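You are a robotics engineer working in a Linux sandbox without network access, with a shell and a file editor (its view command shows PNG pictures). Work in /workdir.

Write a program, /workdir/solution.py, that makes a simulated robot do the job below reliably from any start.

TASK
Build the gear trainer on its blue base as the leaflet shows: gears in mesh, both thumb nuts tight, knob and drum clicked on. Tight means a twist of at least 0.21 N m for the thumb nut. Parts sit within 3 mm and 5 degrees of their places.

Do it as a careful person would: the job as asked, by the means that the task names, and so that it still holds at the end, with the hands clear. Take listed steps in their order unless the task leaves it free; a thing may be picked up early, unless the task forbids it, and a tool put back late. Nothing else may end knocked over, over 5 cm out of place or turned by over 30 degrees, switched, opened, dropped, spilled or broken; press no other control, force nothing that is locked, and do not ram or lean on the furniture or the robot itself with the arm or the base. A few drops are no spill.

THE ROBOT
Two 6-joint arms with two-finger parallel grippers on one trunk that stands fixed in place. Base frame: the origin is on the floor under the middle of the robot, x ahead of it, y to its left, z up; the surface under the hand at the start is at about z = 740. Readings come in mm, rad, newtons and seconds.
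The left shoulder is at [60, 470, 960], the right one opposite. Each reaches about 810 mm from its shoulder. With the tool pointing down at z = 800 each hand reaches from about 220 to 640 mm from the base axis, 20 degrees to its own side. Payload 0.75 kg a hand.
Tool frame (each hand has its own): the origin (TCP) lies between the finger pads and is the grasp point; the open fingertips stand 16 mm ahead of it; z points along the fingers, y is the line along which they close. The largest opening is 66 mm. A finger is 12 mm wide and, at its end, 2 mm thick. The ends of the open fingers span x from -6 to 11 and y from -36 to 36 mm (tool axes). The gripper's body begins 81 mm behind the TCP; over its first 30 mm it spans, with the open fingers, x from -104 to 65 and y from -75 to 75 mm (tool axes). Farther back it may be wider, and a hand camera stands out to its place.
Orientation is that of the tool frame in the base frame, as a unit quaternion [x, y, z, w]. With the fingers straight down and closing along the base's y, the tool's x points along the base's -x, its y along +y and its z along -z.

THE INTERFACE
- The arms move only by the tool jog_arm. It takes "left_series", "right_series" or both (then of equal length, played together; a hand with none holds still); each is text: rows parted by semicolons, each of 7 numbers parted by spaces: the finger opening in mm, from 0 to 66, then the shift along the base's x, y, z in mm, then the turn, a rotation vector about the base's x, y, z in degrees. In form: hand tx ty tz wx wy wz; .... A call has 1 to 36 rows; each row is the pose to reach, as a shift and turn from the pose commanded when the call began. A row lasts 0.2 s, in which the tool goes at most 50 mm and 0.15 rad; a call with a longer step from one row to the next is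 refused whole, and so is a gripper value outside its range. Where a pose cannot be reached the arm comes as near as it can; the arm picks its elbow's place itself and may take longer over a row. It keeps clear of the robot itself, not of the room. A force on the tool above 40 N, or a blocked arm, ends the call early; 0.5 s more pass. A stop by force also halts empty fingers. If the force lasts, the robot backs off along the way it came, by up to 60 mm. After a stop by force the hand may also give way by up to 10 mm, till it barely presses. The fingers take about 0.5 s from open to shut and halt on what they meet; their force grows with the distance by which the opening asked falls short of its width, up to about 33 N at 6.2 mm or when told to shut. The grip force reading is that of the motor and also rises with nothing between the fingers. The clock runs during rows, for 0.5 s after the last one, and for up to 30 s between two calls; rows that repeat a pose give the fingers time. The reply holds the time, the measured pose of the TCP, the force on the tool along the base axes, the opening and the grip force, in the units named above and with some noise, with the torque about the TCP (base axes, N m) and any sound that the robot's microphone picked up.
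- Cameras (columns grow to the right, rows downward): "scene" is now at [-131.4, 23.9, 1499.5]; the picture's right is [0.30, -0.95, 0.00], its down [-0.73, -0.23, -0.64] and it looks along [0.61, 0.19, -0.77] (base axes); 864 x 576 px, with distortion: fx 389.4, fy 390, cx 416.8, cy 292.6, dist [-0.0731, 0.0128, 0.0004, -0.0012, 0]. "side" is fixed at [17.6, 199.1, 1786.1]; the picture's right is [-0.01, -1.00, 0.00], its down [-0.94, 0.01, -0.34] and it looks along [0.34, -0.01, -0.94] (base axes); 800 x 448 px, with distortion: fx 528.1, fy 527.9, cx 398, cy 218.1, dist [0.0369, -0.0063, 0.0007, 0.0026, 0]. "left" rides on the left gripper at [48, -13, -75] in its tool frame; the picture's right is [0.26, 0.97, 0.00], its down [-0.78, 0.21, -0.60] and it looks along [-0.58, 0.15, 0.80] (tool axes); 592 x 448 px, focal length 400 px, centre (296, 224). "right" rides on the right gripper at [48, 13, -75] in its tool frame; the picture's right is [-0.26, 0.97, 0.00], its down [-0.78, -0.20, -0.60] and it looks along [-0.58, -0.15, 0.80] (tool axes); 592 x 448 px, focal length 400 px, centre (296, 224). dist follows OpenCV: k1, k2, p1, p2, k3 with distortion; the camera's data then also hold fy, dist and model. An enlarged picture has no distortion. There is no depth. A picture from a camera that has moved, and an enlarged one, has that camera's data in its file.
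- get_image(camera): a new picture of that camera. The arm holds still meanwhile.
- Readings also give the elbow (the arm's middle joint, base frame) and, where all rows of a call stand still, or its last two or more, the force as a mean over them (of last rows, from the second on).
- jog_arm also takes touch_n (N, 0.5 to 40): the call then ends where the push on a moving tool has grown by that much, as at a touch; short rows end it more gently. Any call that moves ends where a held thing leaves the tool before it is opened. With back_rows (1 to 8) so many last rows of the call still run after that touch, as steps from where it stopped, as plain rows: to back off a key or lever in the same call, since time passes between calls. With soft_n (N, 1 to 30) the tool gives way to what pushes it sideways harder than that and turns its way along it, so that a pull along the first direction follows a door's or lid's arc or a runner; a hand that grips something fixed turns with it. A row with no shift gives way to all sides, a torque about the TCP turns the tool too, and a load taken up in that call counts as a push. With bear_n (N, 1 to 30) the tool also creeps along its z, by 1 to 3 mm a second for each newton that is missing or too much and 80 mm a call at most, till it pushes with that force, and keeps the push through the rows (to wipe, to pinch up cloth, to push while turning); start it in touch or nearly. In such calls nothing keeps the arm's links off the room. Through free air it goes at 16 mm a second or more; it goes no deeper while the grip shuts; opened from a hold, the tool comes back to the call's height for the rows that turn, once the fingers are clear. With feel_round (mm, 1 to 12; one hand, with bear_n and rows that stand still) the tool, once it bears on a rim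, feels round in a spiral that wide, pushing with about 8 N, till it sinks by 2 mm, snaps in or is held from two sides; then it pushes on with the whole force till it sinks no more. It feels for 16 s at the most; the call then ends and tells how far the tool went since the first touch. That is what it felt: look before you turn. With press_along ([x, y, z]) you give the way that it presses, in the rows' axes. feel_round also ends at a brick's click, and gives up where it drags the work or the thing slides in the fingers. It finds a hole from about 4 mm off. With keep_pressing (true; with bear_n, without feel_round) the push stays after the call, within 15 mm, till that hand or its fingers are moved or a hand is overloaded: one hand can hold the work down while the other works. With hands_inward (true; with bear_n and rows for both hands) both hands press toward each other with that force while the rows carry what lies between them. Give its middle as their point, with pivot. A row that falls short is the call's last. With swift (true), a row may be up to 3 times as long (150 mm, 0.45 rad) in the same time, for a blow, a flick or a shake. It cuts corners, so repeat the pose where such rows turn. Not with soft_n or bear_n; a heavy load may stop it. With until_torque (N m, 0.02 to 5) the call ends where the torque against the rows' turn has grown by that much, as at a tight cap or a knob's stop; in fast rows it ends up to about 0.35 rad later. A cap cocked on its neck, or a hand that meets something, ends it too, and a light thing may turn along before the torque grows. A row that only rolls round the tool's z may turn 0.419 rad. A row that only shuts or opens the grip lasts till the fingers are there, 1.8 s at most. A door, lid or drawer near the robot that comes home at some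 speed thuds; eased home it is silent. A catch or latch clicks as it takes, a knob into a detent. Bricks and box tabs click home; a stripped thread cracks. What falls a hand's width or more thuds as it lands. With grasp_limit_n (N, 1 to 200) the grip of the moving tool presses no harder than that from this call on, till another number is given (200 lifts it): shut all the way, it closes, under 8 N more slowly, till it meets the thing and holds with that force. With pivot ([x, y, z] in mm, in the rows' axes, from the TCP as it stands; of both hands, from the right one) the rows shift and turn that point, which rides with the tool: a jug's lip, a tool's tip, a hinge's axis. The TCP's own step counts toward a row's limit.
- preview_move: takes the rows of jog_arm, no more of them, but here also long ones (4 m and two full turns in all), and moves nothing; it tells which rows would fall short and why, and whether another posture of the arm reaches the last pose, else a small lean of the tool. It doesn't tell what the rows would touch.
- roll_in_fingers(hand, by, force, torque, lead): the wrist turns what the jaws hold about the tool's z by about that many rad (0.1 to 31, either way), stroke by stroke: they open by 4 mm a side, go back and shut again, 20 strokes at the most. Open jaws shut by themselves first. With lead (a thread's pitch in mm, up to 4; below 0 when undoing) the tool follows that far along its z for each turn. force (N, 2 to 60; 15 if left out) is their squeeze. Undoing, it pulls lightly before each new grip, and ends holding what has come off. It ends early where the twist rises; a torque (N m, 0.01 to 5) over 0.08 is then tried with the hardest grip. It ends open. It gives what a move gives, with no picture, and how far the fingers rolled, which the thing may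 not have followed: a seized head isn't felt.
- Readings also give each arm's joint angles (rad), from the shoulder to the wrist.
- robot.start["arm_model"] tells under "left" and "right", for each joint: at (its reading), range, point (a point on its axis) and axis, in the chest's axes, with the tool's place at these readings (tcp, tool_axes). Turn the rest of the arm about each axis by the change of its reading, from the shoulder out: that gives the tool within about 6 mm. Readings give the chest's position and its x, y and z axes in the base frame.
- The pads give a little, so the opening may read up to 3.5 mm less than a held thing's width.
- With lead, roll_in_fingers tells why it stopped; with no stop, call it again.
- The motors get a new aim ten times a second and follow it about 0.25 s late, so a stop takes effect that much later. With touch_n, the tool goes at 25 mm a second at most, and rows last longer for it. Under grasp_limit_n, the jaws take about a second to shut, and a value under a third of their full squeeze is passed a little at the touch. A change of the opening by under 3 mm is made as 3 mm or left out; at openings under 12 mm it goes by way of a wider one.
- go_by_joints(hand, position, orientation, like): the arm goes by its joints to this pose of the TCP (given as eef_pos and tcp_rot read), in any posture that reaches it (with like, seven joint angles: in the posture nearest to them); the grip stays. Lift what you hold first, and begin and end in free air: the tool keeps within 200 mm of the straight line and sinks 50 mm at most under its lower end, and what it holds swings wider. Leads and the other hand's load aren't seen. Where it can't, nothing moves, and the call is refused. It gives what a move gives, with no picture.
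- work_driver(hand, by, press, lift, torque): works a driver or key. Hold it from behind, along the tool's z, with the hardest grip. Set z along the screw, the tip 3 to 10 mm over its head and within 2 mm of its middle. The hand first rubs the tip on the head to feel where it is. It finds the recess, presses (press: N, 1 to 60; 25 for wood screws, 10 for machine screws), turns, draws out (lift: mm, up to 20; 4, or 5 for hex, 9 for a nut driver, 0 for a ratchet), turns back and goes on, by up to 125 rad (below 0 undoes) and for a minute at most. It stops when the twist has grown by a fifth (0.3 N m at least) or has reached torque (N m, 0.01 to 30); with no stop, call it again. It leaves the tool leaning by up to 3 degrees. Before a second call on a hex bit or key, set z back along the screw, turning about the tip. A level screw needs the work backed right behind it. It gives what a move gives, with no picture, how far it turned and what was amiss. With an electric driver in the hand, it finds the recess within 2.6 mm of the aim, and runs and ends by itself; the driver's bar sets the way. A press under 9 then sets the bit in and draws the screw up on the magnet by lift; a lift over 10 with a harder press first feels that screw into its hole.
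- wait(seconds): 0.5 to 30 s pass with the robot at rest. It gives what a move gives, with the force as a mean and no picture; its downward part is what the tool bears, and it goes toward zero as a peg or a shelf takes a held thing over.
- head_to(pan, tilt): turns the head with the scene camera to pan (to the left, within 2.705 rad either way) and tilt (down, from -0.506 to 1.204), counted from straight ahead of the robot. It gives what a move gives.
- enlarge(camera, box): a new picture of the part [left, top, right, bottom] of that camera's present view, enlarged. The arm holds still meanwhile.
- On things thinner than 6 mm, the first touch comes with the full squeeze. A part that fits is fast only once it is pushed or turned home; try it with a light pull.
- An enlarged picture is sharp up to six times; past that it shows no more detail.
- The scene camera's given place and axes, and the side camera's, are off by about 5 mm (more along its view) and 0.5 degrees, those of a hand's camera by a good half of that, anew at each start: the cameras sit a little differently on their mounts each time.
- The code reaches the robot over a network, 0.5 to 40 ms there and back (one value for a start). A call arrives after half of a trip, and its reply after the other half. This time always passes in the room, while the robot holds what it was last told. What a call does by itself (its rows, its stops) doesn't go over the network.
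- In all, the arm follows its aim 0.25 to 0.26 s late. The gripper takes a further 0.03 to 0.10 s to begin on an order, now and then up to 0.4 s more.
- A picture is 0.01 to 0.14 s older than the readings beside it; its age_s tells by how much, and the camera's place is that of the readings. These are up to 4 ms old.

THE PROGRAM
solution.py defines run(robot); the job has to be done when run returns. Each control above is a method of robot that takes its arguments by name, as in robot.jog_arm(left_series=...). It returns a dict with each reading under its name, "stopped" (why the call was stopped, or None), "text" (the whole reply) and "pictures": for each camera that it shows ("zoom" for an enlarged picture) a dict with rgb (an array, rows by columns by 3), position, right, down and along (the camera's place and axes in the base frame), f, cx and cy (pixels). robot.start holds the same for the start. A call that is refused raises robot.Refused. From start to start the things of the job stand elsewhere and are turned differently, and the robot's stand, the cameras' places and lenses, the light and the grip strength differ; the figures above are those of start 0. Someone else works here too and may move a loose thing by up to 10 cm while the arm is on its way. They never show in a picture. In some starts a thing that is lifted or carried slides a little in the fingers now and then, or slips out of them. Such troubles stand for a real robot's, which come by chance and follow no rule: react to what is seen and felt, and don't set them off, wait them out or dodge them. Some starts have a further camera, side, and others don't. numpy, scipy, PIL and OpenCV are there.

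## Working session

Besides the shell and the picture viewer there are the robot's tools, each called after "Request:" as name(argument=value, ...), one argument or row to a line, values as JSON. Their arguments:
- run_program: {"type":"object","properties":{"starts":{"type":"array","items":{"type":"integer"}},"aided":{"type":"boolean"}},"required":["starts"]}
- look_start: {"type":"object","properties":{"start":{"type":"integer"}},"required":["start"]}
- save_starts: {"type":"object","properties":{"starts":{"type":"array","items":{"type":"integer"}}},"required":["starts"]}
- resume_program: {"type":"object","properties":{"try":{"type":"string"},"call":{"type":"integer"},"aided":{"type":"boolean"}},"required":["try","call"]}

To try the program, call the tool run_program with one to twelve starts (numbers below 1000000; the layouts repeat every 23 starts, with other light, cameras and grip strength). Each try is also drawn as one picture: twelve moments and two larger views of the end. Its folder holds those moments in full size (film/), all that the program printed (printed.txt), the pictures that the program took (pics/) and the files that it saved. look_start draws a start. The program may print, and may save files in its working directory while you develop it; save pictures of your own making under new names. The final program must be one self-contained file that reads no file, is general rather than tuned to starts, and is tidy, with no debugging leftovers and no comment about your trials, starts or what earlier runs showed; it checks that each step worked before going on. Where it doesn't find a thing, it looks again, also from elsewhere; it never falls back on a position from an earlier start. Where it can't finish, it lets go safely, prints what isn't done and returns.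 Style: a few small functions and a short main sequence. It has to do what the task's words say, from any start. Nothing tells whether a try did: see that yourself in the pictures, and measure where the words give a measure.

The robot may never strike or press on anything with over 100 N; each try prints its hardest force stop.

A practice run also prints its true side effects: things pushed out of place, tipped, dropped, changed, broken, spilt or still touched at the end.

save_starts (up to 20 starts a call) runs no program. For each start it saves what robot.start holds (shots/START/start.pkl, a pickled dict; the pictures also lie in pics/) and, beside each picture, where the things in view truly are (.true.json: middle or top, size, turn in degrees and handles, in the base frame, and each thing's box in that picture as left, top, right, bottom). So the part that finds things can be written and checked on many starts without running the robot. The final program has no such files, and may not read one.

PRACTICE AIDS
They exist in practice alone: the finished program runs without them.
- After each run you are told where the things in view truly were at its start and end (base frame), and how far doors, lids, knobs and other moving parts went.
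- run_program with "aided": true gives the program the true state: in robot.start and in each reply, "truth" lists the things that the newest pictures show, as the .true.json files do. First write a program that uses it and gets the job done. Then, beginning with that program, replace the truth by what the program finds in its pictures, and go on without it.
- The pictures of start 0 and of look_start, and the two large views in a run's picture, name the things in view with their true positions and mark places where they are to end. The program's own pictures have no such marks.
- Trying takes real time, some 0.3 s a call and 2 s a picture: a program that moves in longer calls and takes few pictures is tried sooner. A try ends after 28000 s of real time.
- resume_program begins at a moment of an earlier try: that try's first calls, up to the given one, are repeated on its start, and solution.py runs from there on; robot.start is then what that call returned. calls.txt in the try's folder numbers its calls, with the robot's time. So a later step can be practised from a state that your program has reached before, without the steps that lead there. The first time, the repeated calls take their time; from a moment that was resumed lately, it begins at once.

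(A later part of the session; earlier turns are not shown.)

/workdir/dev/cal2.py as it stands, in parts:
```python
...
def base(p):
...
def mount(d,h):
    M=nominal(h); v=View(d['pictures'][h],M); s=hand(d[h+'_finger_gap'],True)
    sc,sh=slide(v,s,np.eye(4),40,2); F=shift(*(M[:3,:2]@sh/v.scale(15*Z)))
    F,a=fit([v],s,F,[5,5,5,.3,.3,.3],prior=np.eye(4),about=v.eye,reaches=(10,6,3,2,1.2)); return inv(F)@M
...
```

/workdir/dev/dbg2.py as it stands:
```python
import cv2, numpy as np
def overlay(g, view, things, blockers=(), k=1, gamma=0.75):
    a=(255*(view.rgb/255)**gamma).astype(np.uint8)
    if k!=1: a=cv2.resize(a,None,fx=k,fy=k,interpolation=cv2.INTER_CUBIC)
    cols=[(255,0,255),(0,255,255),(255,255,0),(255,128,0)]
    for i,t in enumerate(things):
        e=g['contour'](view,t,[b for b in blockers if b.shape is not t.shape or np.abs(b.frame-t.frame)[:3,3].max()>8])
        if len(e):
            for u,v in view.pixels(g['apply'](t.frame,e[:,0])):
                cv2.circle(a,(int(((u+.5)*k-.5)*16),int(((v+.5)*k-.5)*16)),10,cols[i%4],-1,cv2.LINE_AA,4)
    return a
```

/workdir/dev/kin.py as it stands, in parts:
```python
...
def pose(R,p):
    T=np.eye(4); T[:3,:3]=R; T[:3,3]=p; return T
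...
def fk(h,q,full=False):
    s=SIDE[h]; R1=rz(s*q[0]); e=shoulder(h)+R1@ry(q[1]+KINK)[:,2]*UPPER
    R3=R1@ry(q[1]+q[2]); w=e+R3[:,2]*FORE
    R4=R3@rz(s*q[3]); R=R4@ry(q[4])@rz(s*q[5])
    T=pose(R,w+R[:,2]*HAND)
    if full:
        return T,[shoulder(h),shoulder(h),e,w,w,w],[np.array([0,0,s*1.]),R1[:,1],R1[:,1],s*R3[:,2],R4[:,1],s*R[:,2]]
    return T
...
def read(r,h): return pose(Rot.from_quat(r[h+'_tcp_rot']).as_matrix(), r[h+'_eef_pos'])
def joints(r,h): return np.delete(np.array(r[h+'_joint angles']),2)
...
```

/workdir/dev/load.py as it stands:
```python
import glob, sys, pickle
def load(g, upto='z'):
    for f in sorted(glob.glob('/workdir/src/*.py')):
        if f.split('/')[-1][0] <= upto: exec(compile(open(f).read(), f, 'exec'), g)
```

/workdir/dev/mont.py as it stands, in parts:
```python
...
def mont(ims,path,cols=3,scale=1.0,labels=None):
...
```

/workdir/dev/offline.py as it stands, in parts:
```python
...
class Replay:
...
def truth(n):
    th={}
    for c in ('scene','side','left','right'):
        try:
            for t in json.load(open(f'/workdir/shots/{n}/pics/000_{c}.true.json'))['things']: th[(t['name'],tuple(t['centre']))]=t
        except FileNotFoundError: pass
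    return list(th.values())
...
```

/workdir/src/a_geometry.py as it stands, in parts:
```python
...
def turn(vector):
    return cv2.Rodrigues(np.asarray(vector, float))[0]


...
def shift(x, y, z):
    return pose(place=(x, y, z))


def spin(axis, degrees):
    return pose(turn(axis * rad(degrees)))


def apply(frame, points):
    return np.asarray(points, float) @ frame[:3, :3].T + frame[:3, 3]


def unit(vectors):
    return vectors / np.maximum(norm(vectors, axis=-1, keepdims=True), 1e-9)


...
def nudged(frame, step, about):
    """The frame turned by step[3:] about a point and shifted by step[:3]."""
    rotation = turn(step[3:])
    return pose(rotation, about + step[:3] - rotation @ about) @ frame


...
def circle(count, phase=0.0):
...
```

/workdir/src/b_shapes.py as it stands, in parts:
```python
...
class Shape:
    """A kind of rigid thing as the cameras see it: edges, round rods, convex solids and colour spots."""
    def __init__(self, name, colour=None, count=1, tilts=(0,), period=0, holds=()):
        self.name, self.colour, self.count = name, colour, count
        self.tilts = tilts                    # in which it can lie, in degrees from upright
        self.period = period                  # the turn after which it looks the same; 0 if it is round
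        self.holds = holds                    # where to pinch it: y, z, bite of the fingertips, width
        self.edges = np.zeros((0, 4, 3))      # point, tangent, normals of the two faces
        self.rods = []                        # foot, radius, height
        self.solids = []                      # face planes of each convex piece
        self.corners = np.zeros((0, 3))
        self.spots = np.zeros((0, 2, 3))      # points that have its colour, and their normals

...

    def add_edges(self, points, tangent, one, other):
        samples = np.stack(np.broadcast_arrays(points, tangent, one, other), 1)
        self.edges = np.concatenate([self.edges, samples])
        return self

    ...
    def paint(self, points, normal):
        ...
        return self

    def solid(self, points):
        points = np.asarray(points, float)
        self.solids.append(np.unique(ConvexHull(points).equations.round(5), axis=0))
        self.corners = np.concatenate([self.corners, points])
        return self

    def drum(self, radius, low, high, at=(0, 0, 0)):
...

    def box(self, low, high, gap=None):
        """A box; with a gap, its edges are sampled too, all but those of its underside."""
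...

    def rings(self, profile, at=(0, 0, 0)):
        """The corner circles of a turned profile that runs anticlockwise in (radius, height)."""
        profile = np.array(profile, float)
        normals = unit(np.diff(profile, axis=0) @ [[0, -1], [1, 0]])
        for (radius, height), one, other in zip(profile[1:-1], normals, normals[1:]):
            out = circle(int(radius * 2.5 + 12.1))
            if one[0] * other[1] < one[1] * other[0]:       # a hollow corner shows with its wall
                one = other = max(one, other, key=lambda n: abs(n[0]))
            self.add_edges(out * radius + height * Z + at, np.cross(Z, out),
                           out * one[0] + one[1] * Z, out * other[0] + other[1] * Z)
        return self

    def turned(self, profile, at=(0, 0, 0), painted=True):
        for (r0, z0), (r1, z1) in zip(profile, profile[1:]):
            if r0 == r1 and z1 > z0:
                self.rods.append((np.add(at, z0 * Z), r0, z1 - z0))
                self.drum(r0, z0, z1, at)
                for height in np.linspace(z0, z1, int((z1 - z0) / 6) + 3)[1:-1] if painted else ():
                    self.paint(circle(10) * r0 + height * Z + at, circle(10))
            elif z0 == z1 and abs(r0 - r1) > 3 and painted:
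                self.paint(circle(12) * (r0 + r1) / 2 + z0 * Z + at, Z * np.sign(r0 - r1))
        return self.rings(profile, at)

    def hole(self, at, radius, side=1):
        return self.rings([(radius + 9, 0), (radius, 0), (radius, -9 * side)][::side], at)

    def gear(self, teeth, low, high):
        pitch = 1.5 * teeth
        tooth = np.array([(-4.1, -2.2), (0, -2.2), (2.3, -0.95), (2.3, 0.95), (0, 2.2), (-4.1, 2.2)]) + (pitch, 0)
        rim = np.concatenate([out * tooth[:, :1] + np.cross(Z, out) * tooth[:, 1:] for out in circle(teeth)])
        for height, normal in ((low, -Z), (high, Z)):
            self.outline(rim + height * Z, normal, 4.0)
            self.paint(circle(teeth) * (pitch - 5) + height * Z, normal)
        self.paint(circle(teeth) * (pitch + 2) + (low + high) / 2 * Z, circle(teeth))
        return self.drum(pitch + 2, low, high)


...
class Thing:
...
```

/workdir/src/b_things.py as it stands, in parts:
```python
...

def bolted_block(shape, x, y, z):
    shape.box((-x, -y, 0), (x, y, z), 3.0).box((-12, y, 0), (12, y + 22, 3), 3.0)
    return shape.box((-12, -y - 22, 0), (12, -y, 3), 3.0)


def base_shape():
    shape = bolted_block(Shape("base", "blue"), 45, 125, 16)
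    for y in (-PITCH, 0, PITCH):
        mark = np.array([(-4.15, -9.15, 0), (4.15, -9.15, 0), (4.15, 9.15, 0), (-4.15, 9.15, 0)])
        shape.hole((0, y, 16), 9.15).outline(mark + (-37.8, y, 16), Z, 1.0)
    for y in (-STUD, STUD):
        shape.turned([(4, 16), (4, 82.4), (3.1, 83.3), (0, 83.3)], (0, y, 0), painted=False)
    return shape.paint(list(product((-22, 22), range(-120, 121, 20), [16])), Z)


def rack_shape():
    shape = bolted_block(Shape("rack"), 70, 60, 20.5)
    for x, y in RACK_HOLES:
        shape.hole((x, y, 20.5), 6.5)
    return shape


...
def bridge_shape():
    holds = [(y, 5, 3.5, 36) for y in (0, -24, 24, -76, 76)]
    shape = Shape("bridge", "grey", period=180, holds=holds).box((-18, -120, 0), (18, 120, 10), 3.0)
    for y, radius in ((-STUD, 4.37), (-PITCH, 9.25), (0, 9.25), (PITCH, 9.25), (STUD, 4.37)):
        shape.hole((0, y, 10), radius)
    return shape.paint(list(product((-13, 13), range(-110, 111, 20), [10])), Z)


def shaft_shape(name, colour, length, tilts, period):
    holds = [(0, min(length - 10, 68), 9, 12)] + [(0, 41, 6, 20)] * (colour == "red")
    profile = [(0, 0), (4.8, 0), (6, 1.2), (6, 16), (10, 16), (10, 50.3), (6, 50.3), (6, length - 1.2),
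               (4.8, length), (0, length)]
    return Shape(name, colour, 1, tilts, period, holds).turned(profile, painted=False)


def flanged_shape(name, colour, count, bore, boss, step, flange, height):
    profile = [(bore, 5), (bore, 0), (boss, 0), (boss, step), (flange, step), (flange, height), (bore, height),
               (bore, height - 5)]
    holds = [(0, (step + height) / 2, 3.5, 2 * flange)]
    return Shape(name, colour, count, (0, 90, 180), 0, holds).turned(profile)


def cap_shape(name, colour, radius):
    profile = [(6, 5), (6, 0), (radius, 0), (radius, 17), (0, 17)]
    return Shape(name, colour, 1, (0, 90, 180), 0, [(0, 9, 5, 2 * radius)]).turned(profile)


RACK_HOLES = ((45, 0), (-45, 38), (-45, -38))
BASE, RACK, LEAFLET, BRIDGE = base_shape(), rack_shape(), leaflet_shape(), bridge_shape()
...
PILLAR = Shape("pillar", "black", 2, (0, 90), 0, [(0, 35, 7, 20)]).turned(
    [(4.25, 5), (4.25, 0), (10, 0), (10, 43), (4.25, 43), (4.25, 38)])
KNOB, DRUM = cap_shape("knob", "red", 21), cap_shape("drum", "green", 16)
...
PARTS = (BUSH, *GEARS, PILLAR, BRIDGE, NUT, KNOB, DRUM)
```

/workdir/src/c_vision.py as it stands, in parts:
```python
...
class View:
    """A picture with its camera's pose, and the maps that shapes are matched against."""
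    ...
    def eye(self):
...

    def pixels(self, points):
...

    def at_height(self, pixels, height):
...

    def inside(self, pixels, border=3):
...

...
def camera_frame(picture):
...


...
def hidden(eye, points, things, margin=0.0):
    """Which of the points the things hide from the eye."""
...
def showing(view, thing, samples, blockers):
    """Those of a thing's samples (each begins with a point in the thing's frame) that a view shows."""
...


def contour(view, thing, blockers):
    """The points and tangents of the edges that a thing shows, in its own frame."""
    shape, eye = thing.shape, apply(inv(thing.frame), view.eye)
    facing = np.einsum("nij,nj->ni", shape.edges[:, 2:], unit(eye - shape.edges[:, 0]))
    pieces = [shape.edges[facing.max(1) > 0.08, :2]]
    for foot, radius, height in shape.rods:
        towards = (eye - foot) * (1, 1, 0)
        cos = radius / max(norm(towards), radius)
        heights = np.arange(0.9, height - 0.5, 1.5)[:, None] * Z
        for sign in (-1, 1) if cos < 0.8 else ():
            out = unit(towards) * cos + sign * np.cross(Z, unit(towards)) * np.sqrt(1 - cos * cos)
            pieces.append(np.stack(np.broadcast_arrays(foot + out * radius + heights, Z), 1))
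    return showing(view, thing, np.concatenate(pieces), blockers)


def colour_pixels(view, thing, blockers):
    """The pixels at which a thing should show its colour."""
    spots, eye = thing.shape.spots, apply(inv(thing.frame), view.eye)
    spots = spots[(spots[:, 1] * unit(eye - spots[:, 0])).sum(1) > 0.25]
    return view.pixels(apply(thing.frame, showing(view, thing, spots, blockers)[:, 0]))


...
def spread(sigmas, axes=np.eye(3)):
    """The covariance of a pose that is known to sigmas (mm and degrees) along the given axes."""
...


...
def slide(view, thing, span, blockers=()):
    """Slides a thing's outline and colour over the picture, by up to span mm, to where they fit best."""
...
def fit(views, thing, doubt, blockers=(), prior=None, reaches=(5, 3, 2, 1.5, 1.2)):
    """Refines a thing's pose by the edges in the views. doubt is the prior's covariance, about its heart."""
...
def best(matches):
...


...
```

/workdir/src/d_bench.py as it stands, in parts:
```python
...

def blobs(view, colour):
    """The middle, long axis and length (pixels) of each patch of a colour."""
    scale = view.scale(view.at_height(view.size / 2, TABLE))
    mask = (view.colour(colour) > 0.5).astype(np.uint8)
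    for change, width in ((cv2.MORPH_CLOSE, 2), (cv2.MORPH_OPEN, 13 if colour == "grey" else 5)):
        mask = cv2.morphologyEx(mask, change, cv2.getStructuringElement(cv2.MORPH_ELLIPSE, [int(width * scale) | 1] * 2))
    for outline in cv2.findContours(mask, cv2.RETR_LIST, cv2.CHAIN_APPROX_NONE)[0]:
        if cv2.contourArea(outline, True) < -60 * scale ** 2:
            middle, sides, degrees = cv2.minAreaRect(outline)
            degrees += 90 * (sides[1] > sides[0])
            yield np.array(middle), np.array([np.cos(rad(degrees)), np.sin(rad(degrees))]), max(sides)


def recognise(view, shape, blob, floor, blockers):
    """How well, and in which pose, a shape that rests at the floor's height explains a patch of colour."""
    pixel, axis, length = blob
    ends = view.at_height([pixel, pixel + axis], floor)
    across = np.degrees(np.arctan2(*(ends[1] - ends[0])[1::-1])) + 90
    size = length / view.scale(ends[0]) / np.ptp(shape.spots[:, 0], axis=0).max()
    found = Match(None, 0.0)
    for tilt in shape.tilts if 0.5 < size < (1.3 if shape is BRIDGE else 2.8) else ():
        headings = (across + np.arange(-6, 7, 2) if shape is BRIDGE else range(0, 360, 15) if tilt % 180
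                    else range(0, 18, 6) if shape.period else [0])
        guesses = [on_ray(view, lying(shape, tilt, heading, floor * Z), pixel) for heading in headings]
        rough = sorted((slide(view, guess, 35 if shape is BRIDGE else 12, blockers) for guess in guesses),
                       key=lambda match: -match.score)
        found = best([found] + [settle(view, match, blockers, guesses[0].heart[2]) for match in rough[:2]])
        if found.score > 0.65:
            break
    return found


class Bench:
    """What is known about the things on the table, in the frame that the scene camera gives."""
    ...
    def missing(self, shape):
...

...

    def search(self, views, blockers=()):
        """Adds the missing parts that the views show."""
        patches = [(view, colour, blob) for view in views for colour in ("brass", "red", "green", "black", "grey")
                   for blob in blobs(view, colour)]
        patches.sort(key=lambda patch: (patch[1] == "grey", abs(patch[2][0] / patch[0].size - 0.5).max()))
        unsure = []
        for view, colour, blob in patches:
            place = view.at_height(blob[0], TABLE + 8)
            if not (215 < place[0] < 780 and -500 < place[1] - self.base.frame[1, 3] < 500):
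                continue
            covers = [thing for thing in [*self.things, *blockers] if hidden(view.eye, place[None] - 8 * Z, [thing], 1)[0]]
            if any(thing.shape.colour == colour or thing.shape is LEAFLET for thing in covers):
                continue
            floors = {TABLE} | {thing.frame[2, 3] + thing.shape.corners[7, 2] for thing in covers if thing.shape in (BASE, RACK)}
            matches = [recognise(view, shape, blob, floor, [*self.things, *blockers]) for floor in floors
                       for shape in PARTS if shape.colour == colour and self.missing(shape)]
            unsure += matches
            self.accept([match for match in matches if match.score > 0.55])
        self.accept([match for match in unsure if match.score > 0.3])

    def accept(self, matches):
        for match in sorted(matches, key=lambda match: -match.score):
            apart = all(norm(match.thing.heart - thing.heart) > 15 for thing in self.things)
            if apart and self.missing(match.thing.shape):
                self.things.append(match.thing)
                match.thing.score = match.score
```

View /tmp/a.png

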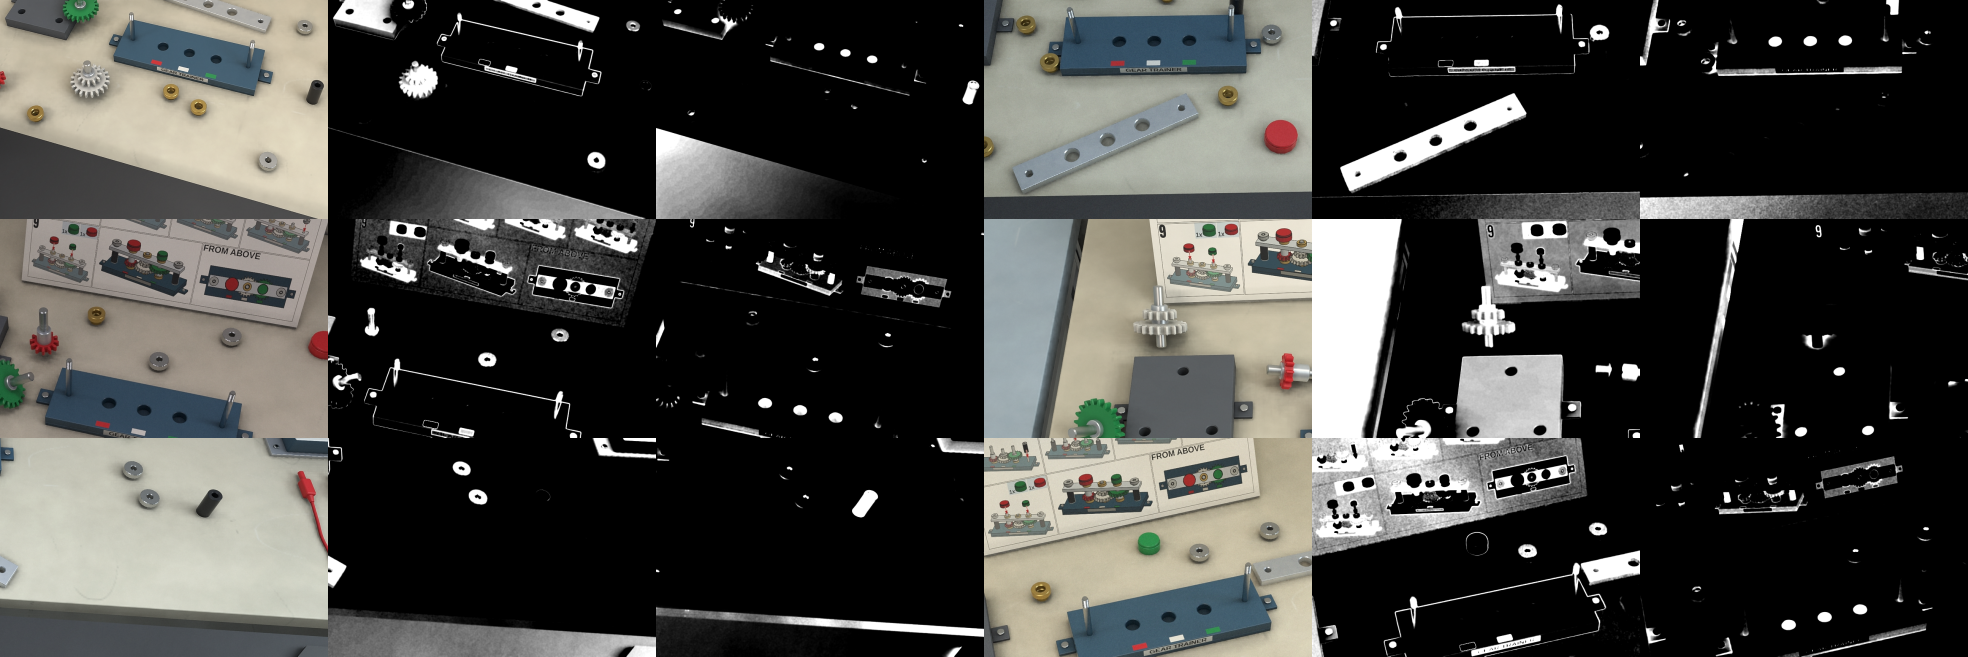

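```bash
cd /workdir; python - <<'E'
s=open('src/b_things.py').read()
s=s.replace('''def bolted_block(shape, x, y, z):
''','''def bolted_block(shape, x, y, z):
    shape.deck = z
''')
open('src/b_things.py','w').write(s)
s=open('src/b_shapes.py').read()
s=s.replace('''        self.solids = []                      # face planes of each convex piece
        self.corners = np.zeros((0, 3))
''','''        self.solids, self.pieces = [], []     # face planes, and corners, of each convex piece
        self.corners = np.zeros((0, 3))
        self.deck = None                      # height of a flat top that parts can fall on
''').replace('''        self.corners = np.concatenate([self.corners, points])
''','''        self.pieces.append(points)
        self.corners = np.concatenate(self.pieces)
''')
open('src/b_shapes.py','w').write(s)
s=open('src/d_bench.py').read()
i=s.index('def blobs('); j=s.index('def recognise(')
s=s[:i]+'''def disc(width):
    return cv2.getStructuringElement(cv2.MORPH_ELLIPSE, [int(width) | 1] * 2)


def outlines(mask):
    return cv2.findContours(mask, cv2.RETR_EXTERNAL, cv2.CHAIN_APPROX_NONE)[0]


def blobs(view, colour, known=()):
    """The middle, long axis and length (pixels) of each patch of a colour that isn't on a known thing."""
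    scale = view.scale(view.at_height(view.size / 2, TABLE))
    mask = (view.colour(colour) > 0.4).astype(np.uint8)
    for thing in known:
        for piece in thing.shape.pieces:
            hull = cv2.convexHull(np.clip(view.pixels(apply(thing.frame, piece)), -9999, 9999).astype(np.int32))
            cv2.polylines(cv2.fillConvexPoly(mask, hull, 0), [hull], True, 0, int(2 * scale) + 1)
    mask = cv2.morphologyEx(cv2.morphologyEx(mask, cv2.MORPH_OPEN, disc(2.5 * scale)), cv2.MORPH_CLOSE, disc(3 * scale))
    mask = cv2.drawContours(mask, outlines(mask), -1, 1, -1)
    for outline in outlines(cv2.morphologyEx(mask, cv2.MORPH_OPEN, disc((13 if colour == "grey" else 7) * scale))):
        middle, sides, degrees = cv2.minAreaRect(outline)
        degrees += 90 * (sides[1] > sides[0])
        yield np.array(middle), np.array([np.cos(rad(degrees)), np.sin(rad(degrees))]), max(sides)


'''+s[j:]
i=s.index('    def search(');j=s.index('    def accept(')
s=s[:i]+'''    def search(self, views, blockers=()):
        """Adds the missing parts that the views show."""
        for colour in ("brass", "red", "green", "black", "grey"):
            known = [thing for thing in self.things if thing.shape.deck is None or (thing.shape, colour) == (RACK, "grey")]
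            patches = [(view, blob) for view in views for blob in blobs(view, colour, [*known, *blockers])]
            matches = []
            for view, blob in sorted(patches, key=lambda patch: abs(patch[1][0] / patch[0].size - 0.5).max()):
                matches += self.explain(view, blob, colour, [*self.things, *blockers])
                self.accept(matches, 0.55)
            self.accept(matches, 0.3)

    def explain(self, view, blob, colour, blockers):
        """The matches of the missing parts with a patch of colour."""
        place = view.at_height(blob[0], TABLE)
        covers = [thing for thing in self.things if hidden(view.eye, place[None], [thing], 1)[0]]
        if (not 215 < place[0] < 800 or abs(place[1] - self.base.frame[1, 3]) > 500
                or any(thing.shape.colour == colour for thing in covers)):
            return []
        floors = [TABLE] + [TABLE + thing.shape.deck for thing in covers if thing.shape.deck]
        return [recognise(view, shape, blob, floor, blockers) for floor in floors
                for shape in PARTS if shape.colour == colour and self.missing(shape)]

'''+'''    def accept(self, matches, least):
        for match in sorted(matches, key=lambda match: -match.score):
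            if (match.score > least and self.missing(match.thing.shape)
                    and all(norm(match.thing.heart - thing.heart) > 15 for thing in self.things)):
                self.things.append(match.thing)
                match.thing.score = match.score


'''
open('src/d_bench.py','w').write(s)
E
python dev/offline.py d
```

```text
0 0.7s 7.2s found 16 missing [] offset [ 5.5 -2.1  0.2] min score 0.37
     thumb nut [350.9 293.4 747. ] [ 60.3 304.6  -0.3] 0 0 0.37
1 0.7s 7.9s found 16 missing [] offset [-7.8 -2.2  0.2] min score 0.52
2 0.8s 10.3s found 16 missing [] offset [11.  -3.1  0.2] min score 0.37
     red gear [699.7 290.9 780.5] [ 5.7 -2.  -1.7] 1 0 0.65
     knob [ 305.  -104.2  748.4] [-3.   2.9  0.2] 0 0 0.55
     green gear [507.  434.6 780.9] [ 5.  -1.3 -1.3] 0 0 0.59
     pillar [499.3 276.9 750.1] [-17.7 335.  -12.1] 85 0 0.37
     thumb nut [ 307.2 -266.   747. ] [-3.8  2.1 -0.2] 0 0 0.51
3 0.8s 7.1s found 16 missing [] offset [3.7 2.9 0.2] min score 0.49
     thumb nut [ 339.3 -137.7  747. ] [-0.5  1.4 -0.2] 0 0 0.49
4 0.8s 10.8s found 16 missing [] offset [ 9.9 -4.5  0.4] min score 0.43
     red gear [546.3  -1.8 756.2] [ 0.4 -1.2 -0.2] 101 104 0.45
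     white gear [627.2 170.  772.1] [ 1.3 -1.4 -0.3] 36 36 0.43
5 0.9s 7.5s found 15 missing ['bridge'] offset [-4.6 -6.1  0.5] min score 0.52
6 0.9s 8.4s found 16 missing [] offset [5.8 7.8 0.5] min score 0.45
     thumb nut [ 568.3 -133.9  753.9] [7.5 0.3 6.4] 88 0 0.57
     thumb nut [ 614.4 -201.9  747. ] [ 1.7  2.3 -0.5] 0 0 0.45
7 1.0s 9.2s found 16 missing [] offset [13.8 -8.6  0.2] min score 0.3
     bush [656.8 102.9 748.5] [ 0.  -1.5  0.3] 0 0 0.3
     drum [ 570.  -328.1  748.5] [-4.8  1.5  0.2] 0 0 0.51
     pillar [ 418.1 -415.2  761.5] [-3.7  2.4 -0.8] 0 0 0.72
     thumb nut [ 483.8 -322.3  747. ] [-3.   1.4 -0.2] 0 0 0.48
8 1.0s 9.4s found 16 missing [] offset [12.4 -0.6  0.5] min score 0.36
     knob [ 636.7 -165.3  761.2] [-14.7   2.3  12.7] 101 0 0.57
     drum [ 670.7 -235.7  748.5] [ 1.2 -0.1 -0. ] 0 0 0.5
     white gear [618.8 342.7 772.1] [ 1.4 -0.6 -0.4] 36 36 0.37
     thumb nut [631.5 -35.6 747. ] [ 0.   0.1 -0.5] 0 0 0.36
9 0.9s 11.3s found 16 missing [] offset [-7.6  5.9  0.2] min score 0.47
     thumb nut [460.5  18.6 747. ] [-113.9  317.7   -0.2] 0 0 0.49
     thumb nut [ 482. -324.  747.] [ 2.6  1.1 -0.2] 0 0 0.47
10 0.9s 10.5s found 16 missing [] offset [ 5.  -1.7  0.5] min score 0.48
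     pillar [ 476.9 -474.4  750.1] [  1.9   3.3 -12.3] 89 0 0.52
     thumb nut [ 289.9 -618.7  747. ] [ 2.8  1.  -0.5] 0 0 0.48
11 0.8s 14.5s found 16 missing [] offset [-19.3   9.4   0.5] min score 0.46
     bush [369.  194.7 748.5] [-4.7 -1.7  0. ] 0 0 0.64
     bush [291.6 212.1 748.5] [-4.1 -3.4 -0. ] 0 0 0.64
     red gear [ 298.4 -236.   781.3] [ 3.7 -1.5 -1.2] 0 0 0.6
     knob [ 380.6 -436.4  748.5] [7.  0.2 0. ] 0 0 0.47
     drum [ 630.  -190.2  748.5] [3.3 3.4 0. ] 0 0 0.5
     bridge [ 536.5 -438.2  744.9] [ 5.8  3.3 -0.6] 0 0 0.67
     thumb nut [ 614.3 -366.7  754.6] [10.6  0.9  7.1] 96 0 0.66
     thumb nut [ 449.5 -178.9  747. ] [-139.1   77.7   -0.5] 0 0 0.52
     white gear [629.8 140.3 772.6] [-3.9  2.9  0.1] 36 36 0.46
```

```bash
cd /workdir; cat > /tmp/t.py <<'E'
import sys; sys.argv=['x','d']; sys.path.insert(0,'/workdir/dev')
from offline import *
ims=[];lab=[]
K={s.name:s for s in (*PARTS,BASE,RACK,LEAFLET)}
for n,names in ((6,('thumb nut','drum','bush')),(8,('knob','thumb nut','white gear')),(10,('pillar','green gear')),(11,('knob','thumb nut')),(4,('red gear',))):
    r=Replay(n); b=Bench(r); V=[View(p,b.correction@camera_frame(p),b.table_colour) for p in [z['r']['pictures']['zoom'] for z in r.z[1:7]]]
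    T=[Thing(K[a],f,l) for a,f,l in pickle.load(open(f'/tmp/bench{n}.pkl','rb'))]
    for t in [t for nm in names for t in [t for t in T if t.shape.name==nm][:2]]:
        v=min(V,key=lambda v:abs(v.pixels(t.heart)/v.size-.5).max()); u=v.pixels(t.heart); h=int((50 if t.shape in GEARS else 28)*v.scale(t.heart)); k=3
        a=overlay(globals(),v,[t],[],k); x,y=(u*k).astype(int); a=cv2.getRectSubPix(a,(2*h*k,2*h*k),(float(x),float(y)))
        ims.append(cv2.resize(a,(300,300),interpolation=cv2.INTER_AREA)); lab.append(f'{n} {t.shape.name}')
mont(ims,'/tmp/a.png',6,1,lab)
E
python /tmp/t.py
```

```text
(no output)
```

View /tmp/a.png

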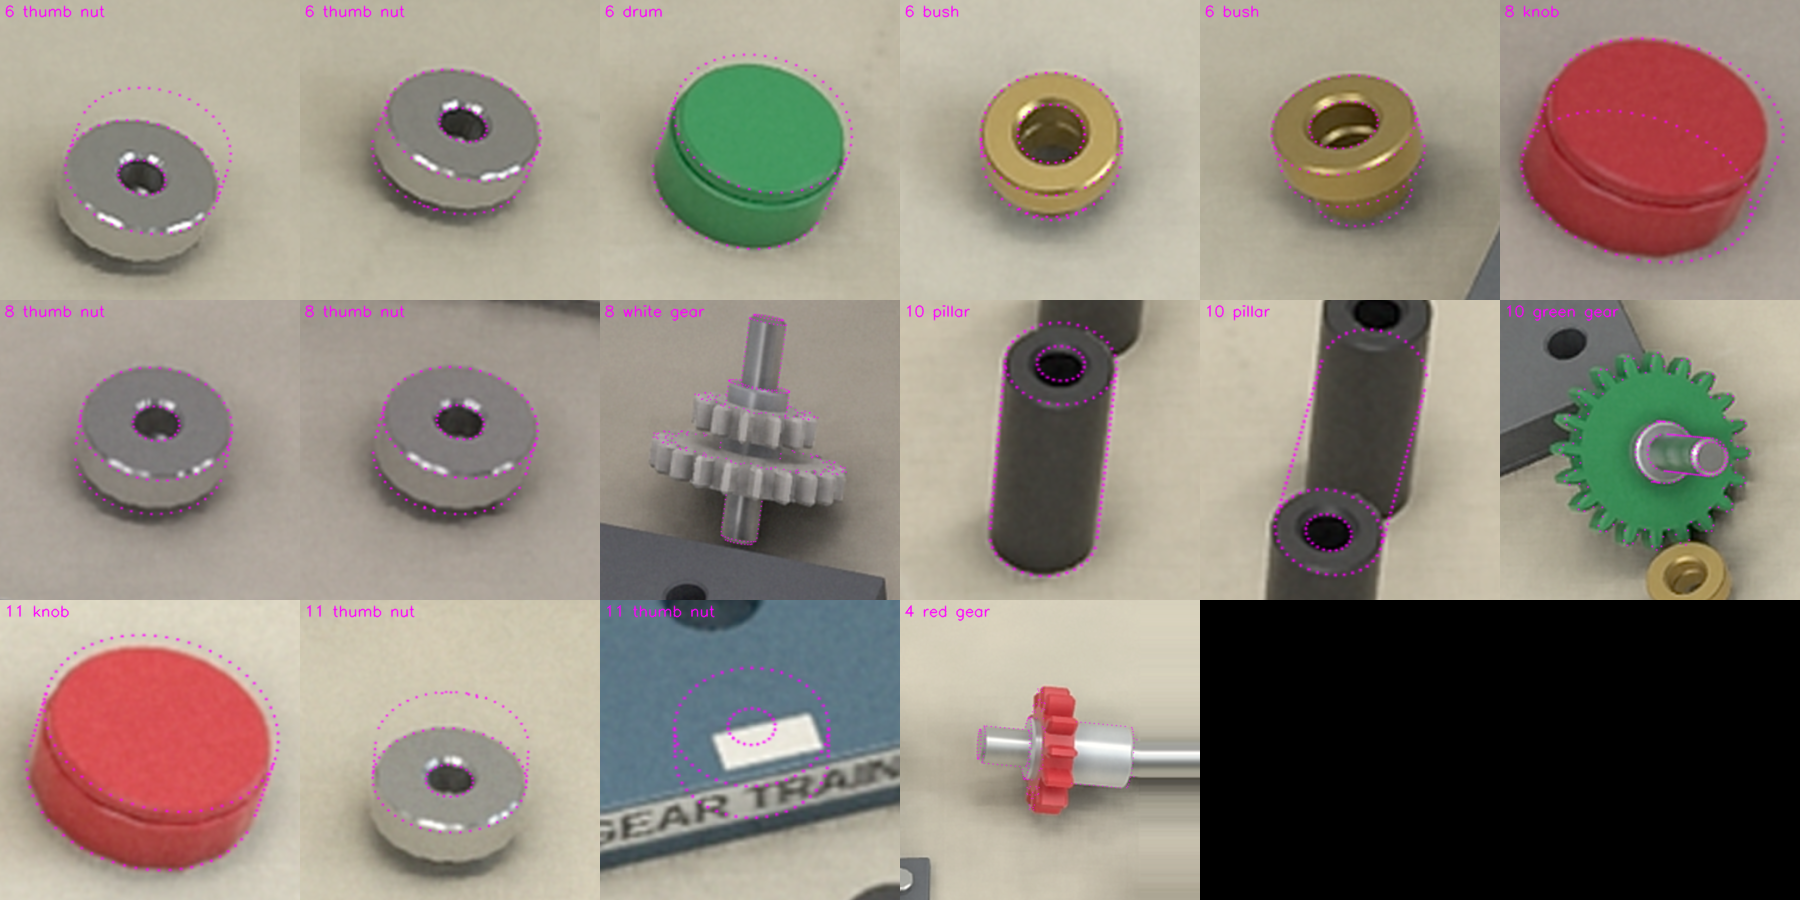

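```bash
cd /workdir; python - <<'E'
s=open('src/b_shapes.py').read()
s=s.replace('''        self.edges = np.zeros((0, 4, 3))      # point, tangent, normals of the two faces
''','''        self.edges = np.zeros((0, 4, 3))      # point, tangent, normals of the two faces
        self.bevels = np.zeros(0)             # by how much each edge is chamfered
''').replace('''    def add_edges(self, points, tangent, one, other):
        samples = np.stack(np.broadcast_arrays(points, tangent, one, other), 1)
        self.edges = np.concatenate([self.edges, samples])
''','''    def add_edges(self, points, tangent, one, other, bevel=0.0):
        self.edges = np.concatenate([self.edges, np.stack(np.broadcast_arrays(points, tangent, one, other), 1)])
        self.bevels = np.r_[self.bevels, [bevel] * len(points)]
''')
i=s.index('    def rings(');j=s.index('    def gear(')
s=s[:i]+'''    def rings(self, profile, at=(0, 0, 0)):
        """The corner circles of a turned profile that runs anticlockwise in (radius, height, chamfer)."""
        profile = np.array(profile, float)
        normals = unit(np.diff(profile[:, :2], axis=0) @ [[0, -1], [1, 0]])
        for (radius, height, bevel), one, other in zip(profile[1:-1], normals, normals[1:]):
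            out = circle(int(radius * 2.5 + 12.1))
            if one[0] * other[1] < one[1] * other[0]:       # a hollow corner shows with its wall
                one = other = max(one, other, key=lambda n: abs(n[0]))
            self.add_edges(out * radius + height * Z + at, np.cross(Z, out),
                           out * one[0] + one[1] * Z, out * other[0] + other[1] * Z, bevel)
        return self

    def turned(self, profile, at=(0, 0, 0), painted=True):
        for (r0, z0, _), (r1, z1, _) in zip(profile, profile[1:]):
            if r0 == r1 and z1 > z0:
                self.rods.append((np.add(at, z0 * Z), r0, z1 - z0))
                self.drum(r0, z0, z1, at)
                for height in np.linspace(z0, z1, int((z1 - z0) / 6) + 3)[1:-1] if painted else ():
                    self.paint(circle(10) * r0 + height * Z + at, circle(10))
            elif z0 == z1 and abs(r0 - r1) > 3 and painted:
                self.paint(circle(20) * (r0 + r1) / 2 + z0 * Z + at, Z * np.sign(r0 - r1))
        return self.rings(profile, at)

    def hole(self, at, radius, bevel):
        return self.rings([(radius + 9, 0, 0), (radius, 0, bevel), (radius, -9, 0)], at)

'''+s[j:]
open('src/b_shapes.py','w').write(s)
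s=open('src/c_vision.py').read()
i=s.index('def contour(');j=s.index('    for foot, radius, height in shape.rods')
s=s[:i]+'''def outline_of(shape, eye):
    """The points and tangents of a shape's edges and sides, and whether they face the eye."""
    points, tangents, one, other = shape.edges.transpose(1, 0, 2)
    facing = np.einsum("nij,nj->ni", shape.edges[:, 2:], unit(eye - points))
    upper = (facing[:, 0] > facing[:, 1]) == (facing.sum(1) > 0)        # which side of a chamfer is the outline
    share = np.where(facing.min(1) > 0, 0.5, upper)[:, None]
    pieces = [np.stack([points - shape.bevels[:, None] * (share * one + (1 - share) * other), tangents], 1)]
    shown = [facing.max(1) > 0.08]
'''+'''    for (foot, radius, height), sign in product(shape.rods, (-1, 1)):
        towards = (eye - foot) * (1, 1, 0)
        cos = radius / max(norm(towards), radius)
        out = unit(towards) * cos + sign * np.cross(Z, unit(towards)) * np.sqrt(1 - cos * cos)
        heights = np.linspace(1.3, height - 1.3, int(height / 1.5 + 0.1))[:, None] * Z
        pieces.append(np.stack(np.broadcast_arrays(foot + out * radius + heights, Z), 1))
        shown.append(np.full(len(heights), cos < 0.8))
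    return np.concatenate(pieces), np.concatenate(shown)


def contour(view, thing, blockers):
    """The points and tangents of the edges that a thing shows, in its own frame."""
    edges, shown = outline_of(thing.shape, apply(inv(thing.frame), view.eye))
    return showing(view, thing, edges[shown], blockers)


'''+s[s.index('def colour_pixels('):]
open('src/c_vision.py','w').write(s)
s=open('src/b_things.py').read()
s=s.replace("shape.hole((0, y, 16), 9.15)","shape.hole((0, y, 16), 9.15, 0)").replace("[(4, 16), (4, 82.4), (3.1, 83.3), (0, 83.3)]","[(4, 16, 0), (4, 83.3, 0.9), (0, 83.3, 0)]").replace("20.5), 6.5)","20.5), 6.5, 0)").replace("10), radius)","10), radius, 0.8)")
i=s.index('def shaft_shape');j=s.index('RACK_HOLES =')
s=s[:i]+'''def shaft_shape(name, colour, length, tilts, period):
    holds = [(0, min(length - 10, 68), 9, 12)] + [(0, 41, 6, 20)] * (colour == "red")
    profile = [(0, 0, 0), (6, 0, 1.2), (6, 16, 0), (10, 16, 0.6), (10, 50.3, 0.6), (6, 50.3, 0), (6, length, 1.2),
               (0, length, 0)]
    return Shape(name, colour, 1, tilts, period, holds).turned(profile, painted=False)


def flanged_shape(name, colour, count, bore, boss, step, flange, height):
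    profile = [(bore, 5, 0), (bore, 0, 1), (boss, 0, 1), (boss, step, 0), (flange, step, 1), (flange, height, 1),
               (bore, height, 1), (bore, height - 5, 0)]
    holds = [(0, (step + height) / 2, 3.5, 2 * flange)]
    return Shape(name, colour, count, (0, 90, 180), 0, holds).turned(profile)


def cap_shape(name, colour, radius):
    profile = [(6, 5, 0), (6, 0, 1), (radius, 0, 1), (radius, 17, 1), (0, 17, 0)]
    return Shape(name, colour, 1, (0, 90, 180), 0, [(0, 9, 5, 2 * radius)]).turned(profile)


'''+s[j:]
s=s.replace("[(4.25, 5), (4.25, 0), (10, 0), (10, 43), (4.25, 43), (4.25, 38)]","[(4.25, 5, 0), (4.25, 0, 1), (10, 0, 1), (10, 43, 1), (4.25, 43, 1), (4.25, 38, 0)]")
open('src/b_things.py','w').write(s)
E
cat > dev/calib2.py <<'E'
import numpy as np
def refine(g, build, p0, sig, reaches=(5,4,3,2,1.5,1.2,1.2), verbose=True):
    """build(p) -> list of (view, thing, blockers). numeric jacobian on all params"""
    p=np.array(p0,float); sig=np.array(sig,float); inv=np.linalg.inv
    def pix(items):
        out=[]
        for v,t,b in items:
            e,sh=g['outline_of'](t.shape,g['apply'](inv(t.frame),v.eye)); out.append((sh,)+g['project_edges'](v,e,t.frame))
        return out
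    for reach in reaches:
        items=build(p); base=pix(items); keep=[]; err=[]; clr=[]
        for (v,t,b),(sh,P,uv,n) in zip(items,base):
            k=sh&v.inside(uv)&~g['hidden'](v.eye,P,[t])&~g['hidden'](v.eye,P,b,0.7); keep.append(k)
            if k.sum():
                a,c=g['nearest_edges'](v,uv[k],n[k],reach); err.append(a); clr.append(c)
        err=np.concatenate(err); clr=np.concatenate(clr); J=np.zeros((len(err),len(p)))
        for i in range(len(p)):
            for d in (1e-4*sig[i],-1e-4*sig[i]):
                q=p.copy(); q[i]+=d
                try:
                    D=np.concatenate([((b2[2]-b1[2])*b1[3]).sum(1)[k] for b1,b2,k in zip(base,pix(build(q)),keep)]); D[abs(D)>0.5]=0; J[:,i]=D/d; break
                except (ValueError,IndexError): pass
        st=np.zeros(len(p))
        for w in (reach,reach*.6,reach*.5):
            W=clr/(1+((err-J@st)/w)**2)**2/(4*reach); H=J.T*W@J+np.diag(sig**-2)
            st=np.linalg.solve(H,J.T*W@err+(p0-p)/sig**2)
        p+=st
    if verbose: print('agree',np.mean(clr*np.exp(-((err-J@st)/1.5)**2)).round(2),'n',len(err))
    return p,np.sqrt(np.diag(np.linalg.inv(H)))
E
cat > dev/cal5.py <<'E'
import sys; sys.argv=['x','d']; sys.path.insert(0,'/workdir/dev')
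from offline import *
import kin, cal2
from calib2 import refine
np.set_printoptions(precision=2)
def fingers(gap):
    s=Shape('f')
    for sg in (-1,1):
        tip=np.array([(-1.6,0,16.2),(8.4,0,16.2),(8.4,1.85,16.2),(-1.6,1.85,16.2)]); root=np.array([(-18.1,4.5,-32.5),(18.3,4.5,-32.5),(18.3,23.1,-32.5),(-18.1,23.1,-32.5)])
        s.solid((np.r_[tip,root]+gap/2*Y)*(1,sg,1))
    return s
def bush(p):
    R,H,r,z,b,c,cb,cl=p; return Shape('b').turned([(b,5,0),(b,0,cb),(r,0,cl),(r,z,0),(R,z,c),(R,H,c),(b,H,cb),(b,H-5,0)])
def shaft(H,r,c,hr,h0,h1,hc): return Shape('s').turned([(0,0,0),(r,0,c),(r,h0,0),(hr,h0,hc),(hr,h1,hc),(r,h1,0),(r,H,c),(0,H,0)])
def gear(s,n,lo,hi,t):
    pitch=1.5*n; tooth=np.array([(t[0],-t[1]),(t[2],-t[1]),(t[3],-t[4]),(t[3],t[4]),(t[2],t[1]),(t[0],t[1])])+(pitch,0)
    rim=np.concatenate([o*tooth[:,:1]+np.cross(Z,o)*tooth[:,1:] for o in circle(n)])
    for h,nn in ((lo,-Z),(hi,Z)): s.outline(rim+h*Z,nn,4.0)
    return s.drum(pitch+1,lo,hi)
def green(p): return gear(shaft(*p[:7]),20,p[7],p[8],p[9:])
def red(p): return gear(shaft(*p[:7]),12,p[7],p[8],p[9:])
def white(p): return gear(gear(shaft(*p[:7]),20,p[7],p[8],p[11:16]),12,p[9],p[10],p[11:])
def cap(p):
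    R,H,c,c2=p; return Shape('c').turned([(0,0,0),(R,0,c2),(R,H,c),(0,H,0)])
def pillar(p):
    R,H,b,c,cb=p; return Shape('p').turned([(b,5,0),(b,0,cb),(R,0,c),(R,H,c),(b,H,cb),(b,H-5,0)])
def bridge(p):
    L,W,H,r,c,sy,sr,sp=p; s=Shape('b').box((-W,-L,0),(W,L,H),3.0)
    for y,rr in ((-sy,sr),(-sp,r),(0,r),(sp,r),(sy,sr)): s.hole((0,y,H),rr,c)
    return s
sh=[85,6,1,10,16,50.3,.8]; tt=[-4.1,2.2,0,2.3,.95]
K={'brass bush':(bush,[13,17,8.8,9,6.2,.7,1,1],[0,1]),'green gear shaft':(green,sh+[34,44]+tt,[0]),'red gear shaft':(red,sh+[19,29]+tt,[0]),'white gear shaft':(white,[72]+sh[1:]+[19,29,34,44]+tt,[0]),
 'thumb nut':(bush,[14,14,9,5,4.3,.7,1,1],[0,1]),'output drum':(cap,[16,17,1,.6],[0,1]),'hand knob':(cap,[21,17,1,.6],[0,1]),'spacer pillar':(pillar,[10,43,4.3,.6,1],[0,1]),'bearing bridge':(bridge,[120,18,10,9.2,.5,104,4.3,48],[0,2])}
views=[]
dq={'left':rad([-0.75,-0.59,-0.04,1.62,1.17,-0.55]),'right':np.zeros(6)}
for run in ('005','006','007','008'):
    st,log=pickle.load(open(f'runs/{run}_start0/log.pkl','rb')); M={h:cal2.mount(st,h) for h in HANDS}
    for l in log:
        if l['name']=='jog_arm': r=l['r']
        if l['name'] in('get_image','enlarge') and l['kw']['camera'] in HANDS and l['tag'][0]=='part':
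            h=l['kw']['camera']; T=shift(-1,0,-2)@kin.fk(h,kin.joints(r,h)+dq[h]); views.append((run,View(list(l['r']['pictures'].values())[0],T@M[h]),[Thing(fingers(66),T)]))
ims=[]
for name,(mk,p0,fixed) in K.items():
    p0=np.array(p0,float); S=mk(p0); S.spots=S.spots[:0]; D=[]
    for t in truth(0):
        if t['name']!=name: continue
        F0=pose(turn(Z*rad(t['yaw']+90)) if 'bridge' in name else None,t['centre'][:2]+[740]); c=np.array(t['centre'])
        for run,v,bl in views:
            if 'white' in name and run=='005': continue
            if not v.inside(v.pixels(c),30) or v.scale(c)<2 or hidden(v.eye,c[None],bl)[0]: continue
            m=best(slide(v,Thing(S,F0@spin(Z,ph)),12,bl) for ph in (range(0,90 if 'white' in name else 30,3) if 'gear' in name else [0]))
            m=fit([v],m.thing,spread([5,5,5,1,1,10]),bl,reaches=(8,6,4,3,2))
            if m.score>0.2: D.append((v,m.thing.frame,bl,c,m.score))
    n=len(p0)
    def build(p):
        s=mk(p[:n]); return [(v,Thing(s,nudged(F,p[n+6*i:n+6*i+6],c)),bl) for i,(v,F,bl,c,ag) in enumerate(D)]
    sig=np.r_[[1.5]*n,np.tile([4,4,4,.015,.015,.05],len(D))]; sig[fixed]=.001
    print(name,len(D),[round(float(d[4]),2) for d in D])
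    p,sd=refine(globals(),build,np.r_[p0,np.zeros(6*len(D))],sig,(10,8,6,5,4,3,2,1.5,1.2)); print('  ',p[:n],'\n  ',sd[:n])
    it=build(p); order=np.argsort([-d[0].scale(d[3]) for d in D])
    for i in order[:2 if 'gear' in name else 1]:
        v=D[i][0]; a=overlay(globals(),v,[it[i][1]],it[i][2]); u=np.clip(v.pixels(D[i][3]).astype(int),(220,200),v.size-(220,200)); ims.append(a[u[1]-200:u[1]+200,u[0]-220:u[0]+220])
mont(ims,'/tmp/a.png',4)
E
python dev/cal5.py
```

```text
brass bush 9 [0.61, 0.64, 0.51, 0.54, 0.55, 0.62, 0.28, 0.69, 0.53]
agree 0.72 n 977
   [13.   17.    9.04 10.27  5.84 -0.12  0.71  1.73] 
   [0.   0.   0.14 0.21 0.14 0.19 0.28 0.28]
green gear shaft 3 [0.72, 0.66, 0.6]
agree 0.77 n 637
   [85.    5.91 -0.07  9.97 16.   50.66  0.03 34.   44.34 -4.04  2.42 -0.05  2.32  0.87] 
   [0.   0.09 0.37 0.21 1.5  0.49 0.46 1.5  0.54 0.39 0.14 1.27 0.41 0.87]
red gear shaft 5 [0.65, 0.69, 0.67, 0.66, 0.67]
agree 0.79 n 940
   [85.    5.96 -0.14  9.96 16.   50.83 -0.04 19.   29.69 -4.36  2.11  0.05  2.44  1.07] 
   [0.   0.08 0.2  0.12 1.5  0.46 0.28 1.5  0.74 0.38 0.12 1.38 0.26 0.64]
white gear shaft 4 [0.55, 0.47, 0.6, 0.53]
agree 0.64 n 906
   [72.    5.95 -0.04  9.98 16.   50.56  0.13 19.   29.39 34.   45.38 -4.3   2.38 -0.04  2.37  0.89] 
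   [0.   0.1  0.3  0.17 1.5  0.32 0.42 1.5  0.47 1.5  0.34 0.21 0.09 1.29 0.32 0.81]
thumb nut 2 [0.22, 0.45]
agree 0.42 n 227
   [14.   14.    9.15  5.09  3.9   0.33  1.06  1.01] 
   [0.   0.   0.64 0.43 0.36 0.43 0.67 0.78]
output drum 3 [0.66, 0.7, 0.21]
agree 0.58 n 253
   [16.   17.    1.03  0.87] 
   [0.   0.   0.59 0.54]
hand knob 1 [0.66]
agree 0.72 n 105
   [21.   17.    0.13  1.01] 
   [0.   0.   0.63 1.12]
spacer pillar 6 [0.59, 0.7, 0.65, 0.47, 0.71, 0.72]
agree 0.79 n 648
   [10.   43.    3.41  0.39  2.19] 
   [0.   0.   0.41 0.21 0.75]
bearing bridge 1 [0.83]
agree 0.88 n 216
   [120.    18.03  10.     9.17   0.37 104.05   4.22  47.93] 
   [0.   0.27 0.   0.29 0.75 1.19 0.4  0.6 ]
```

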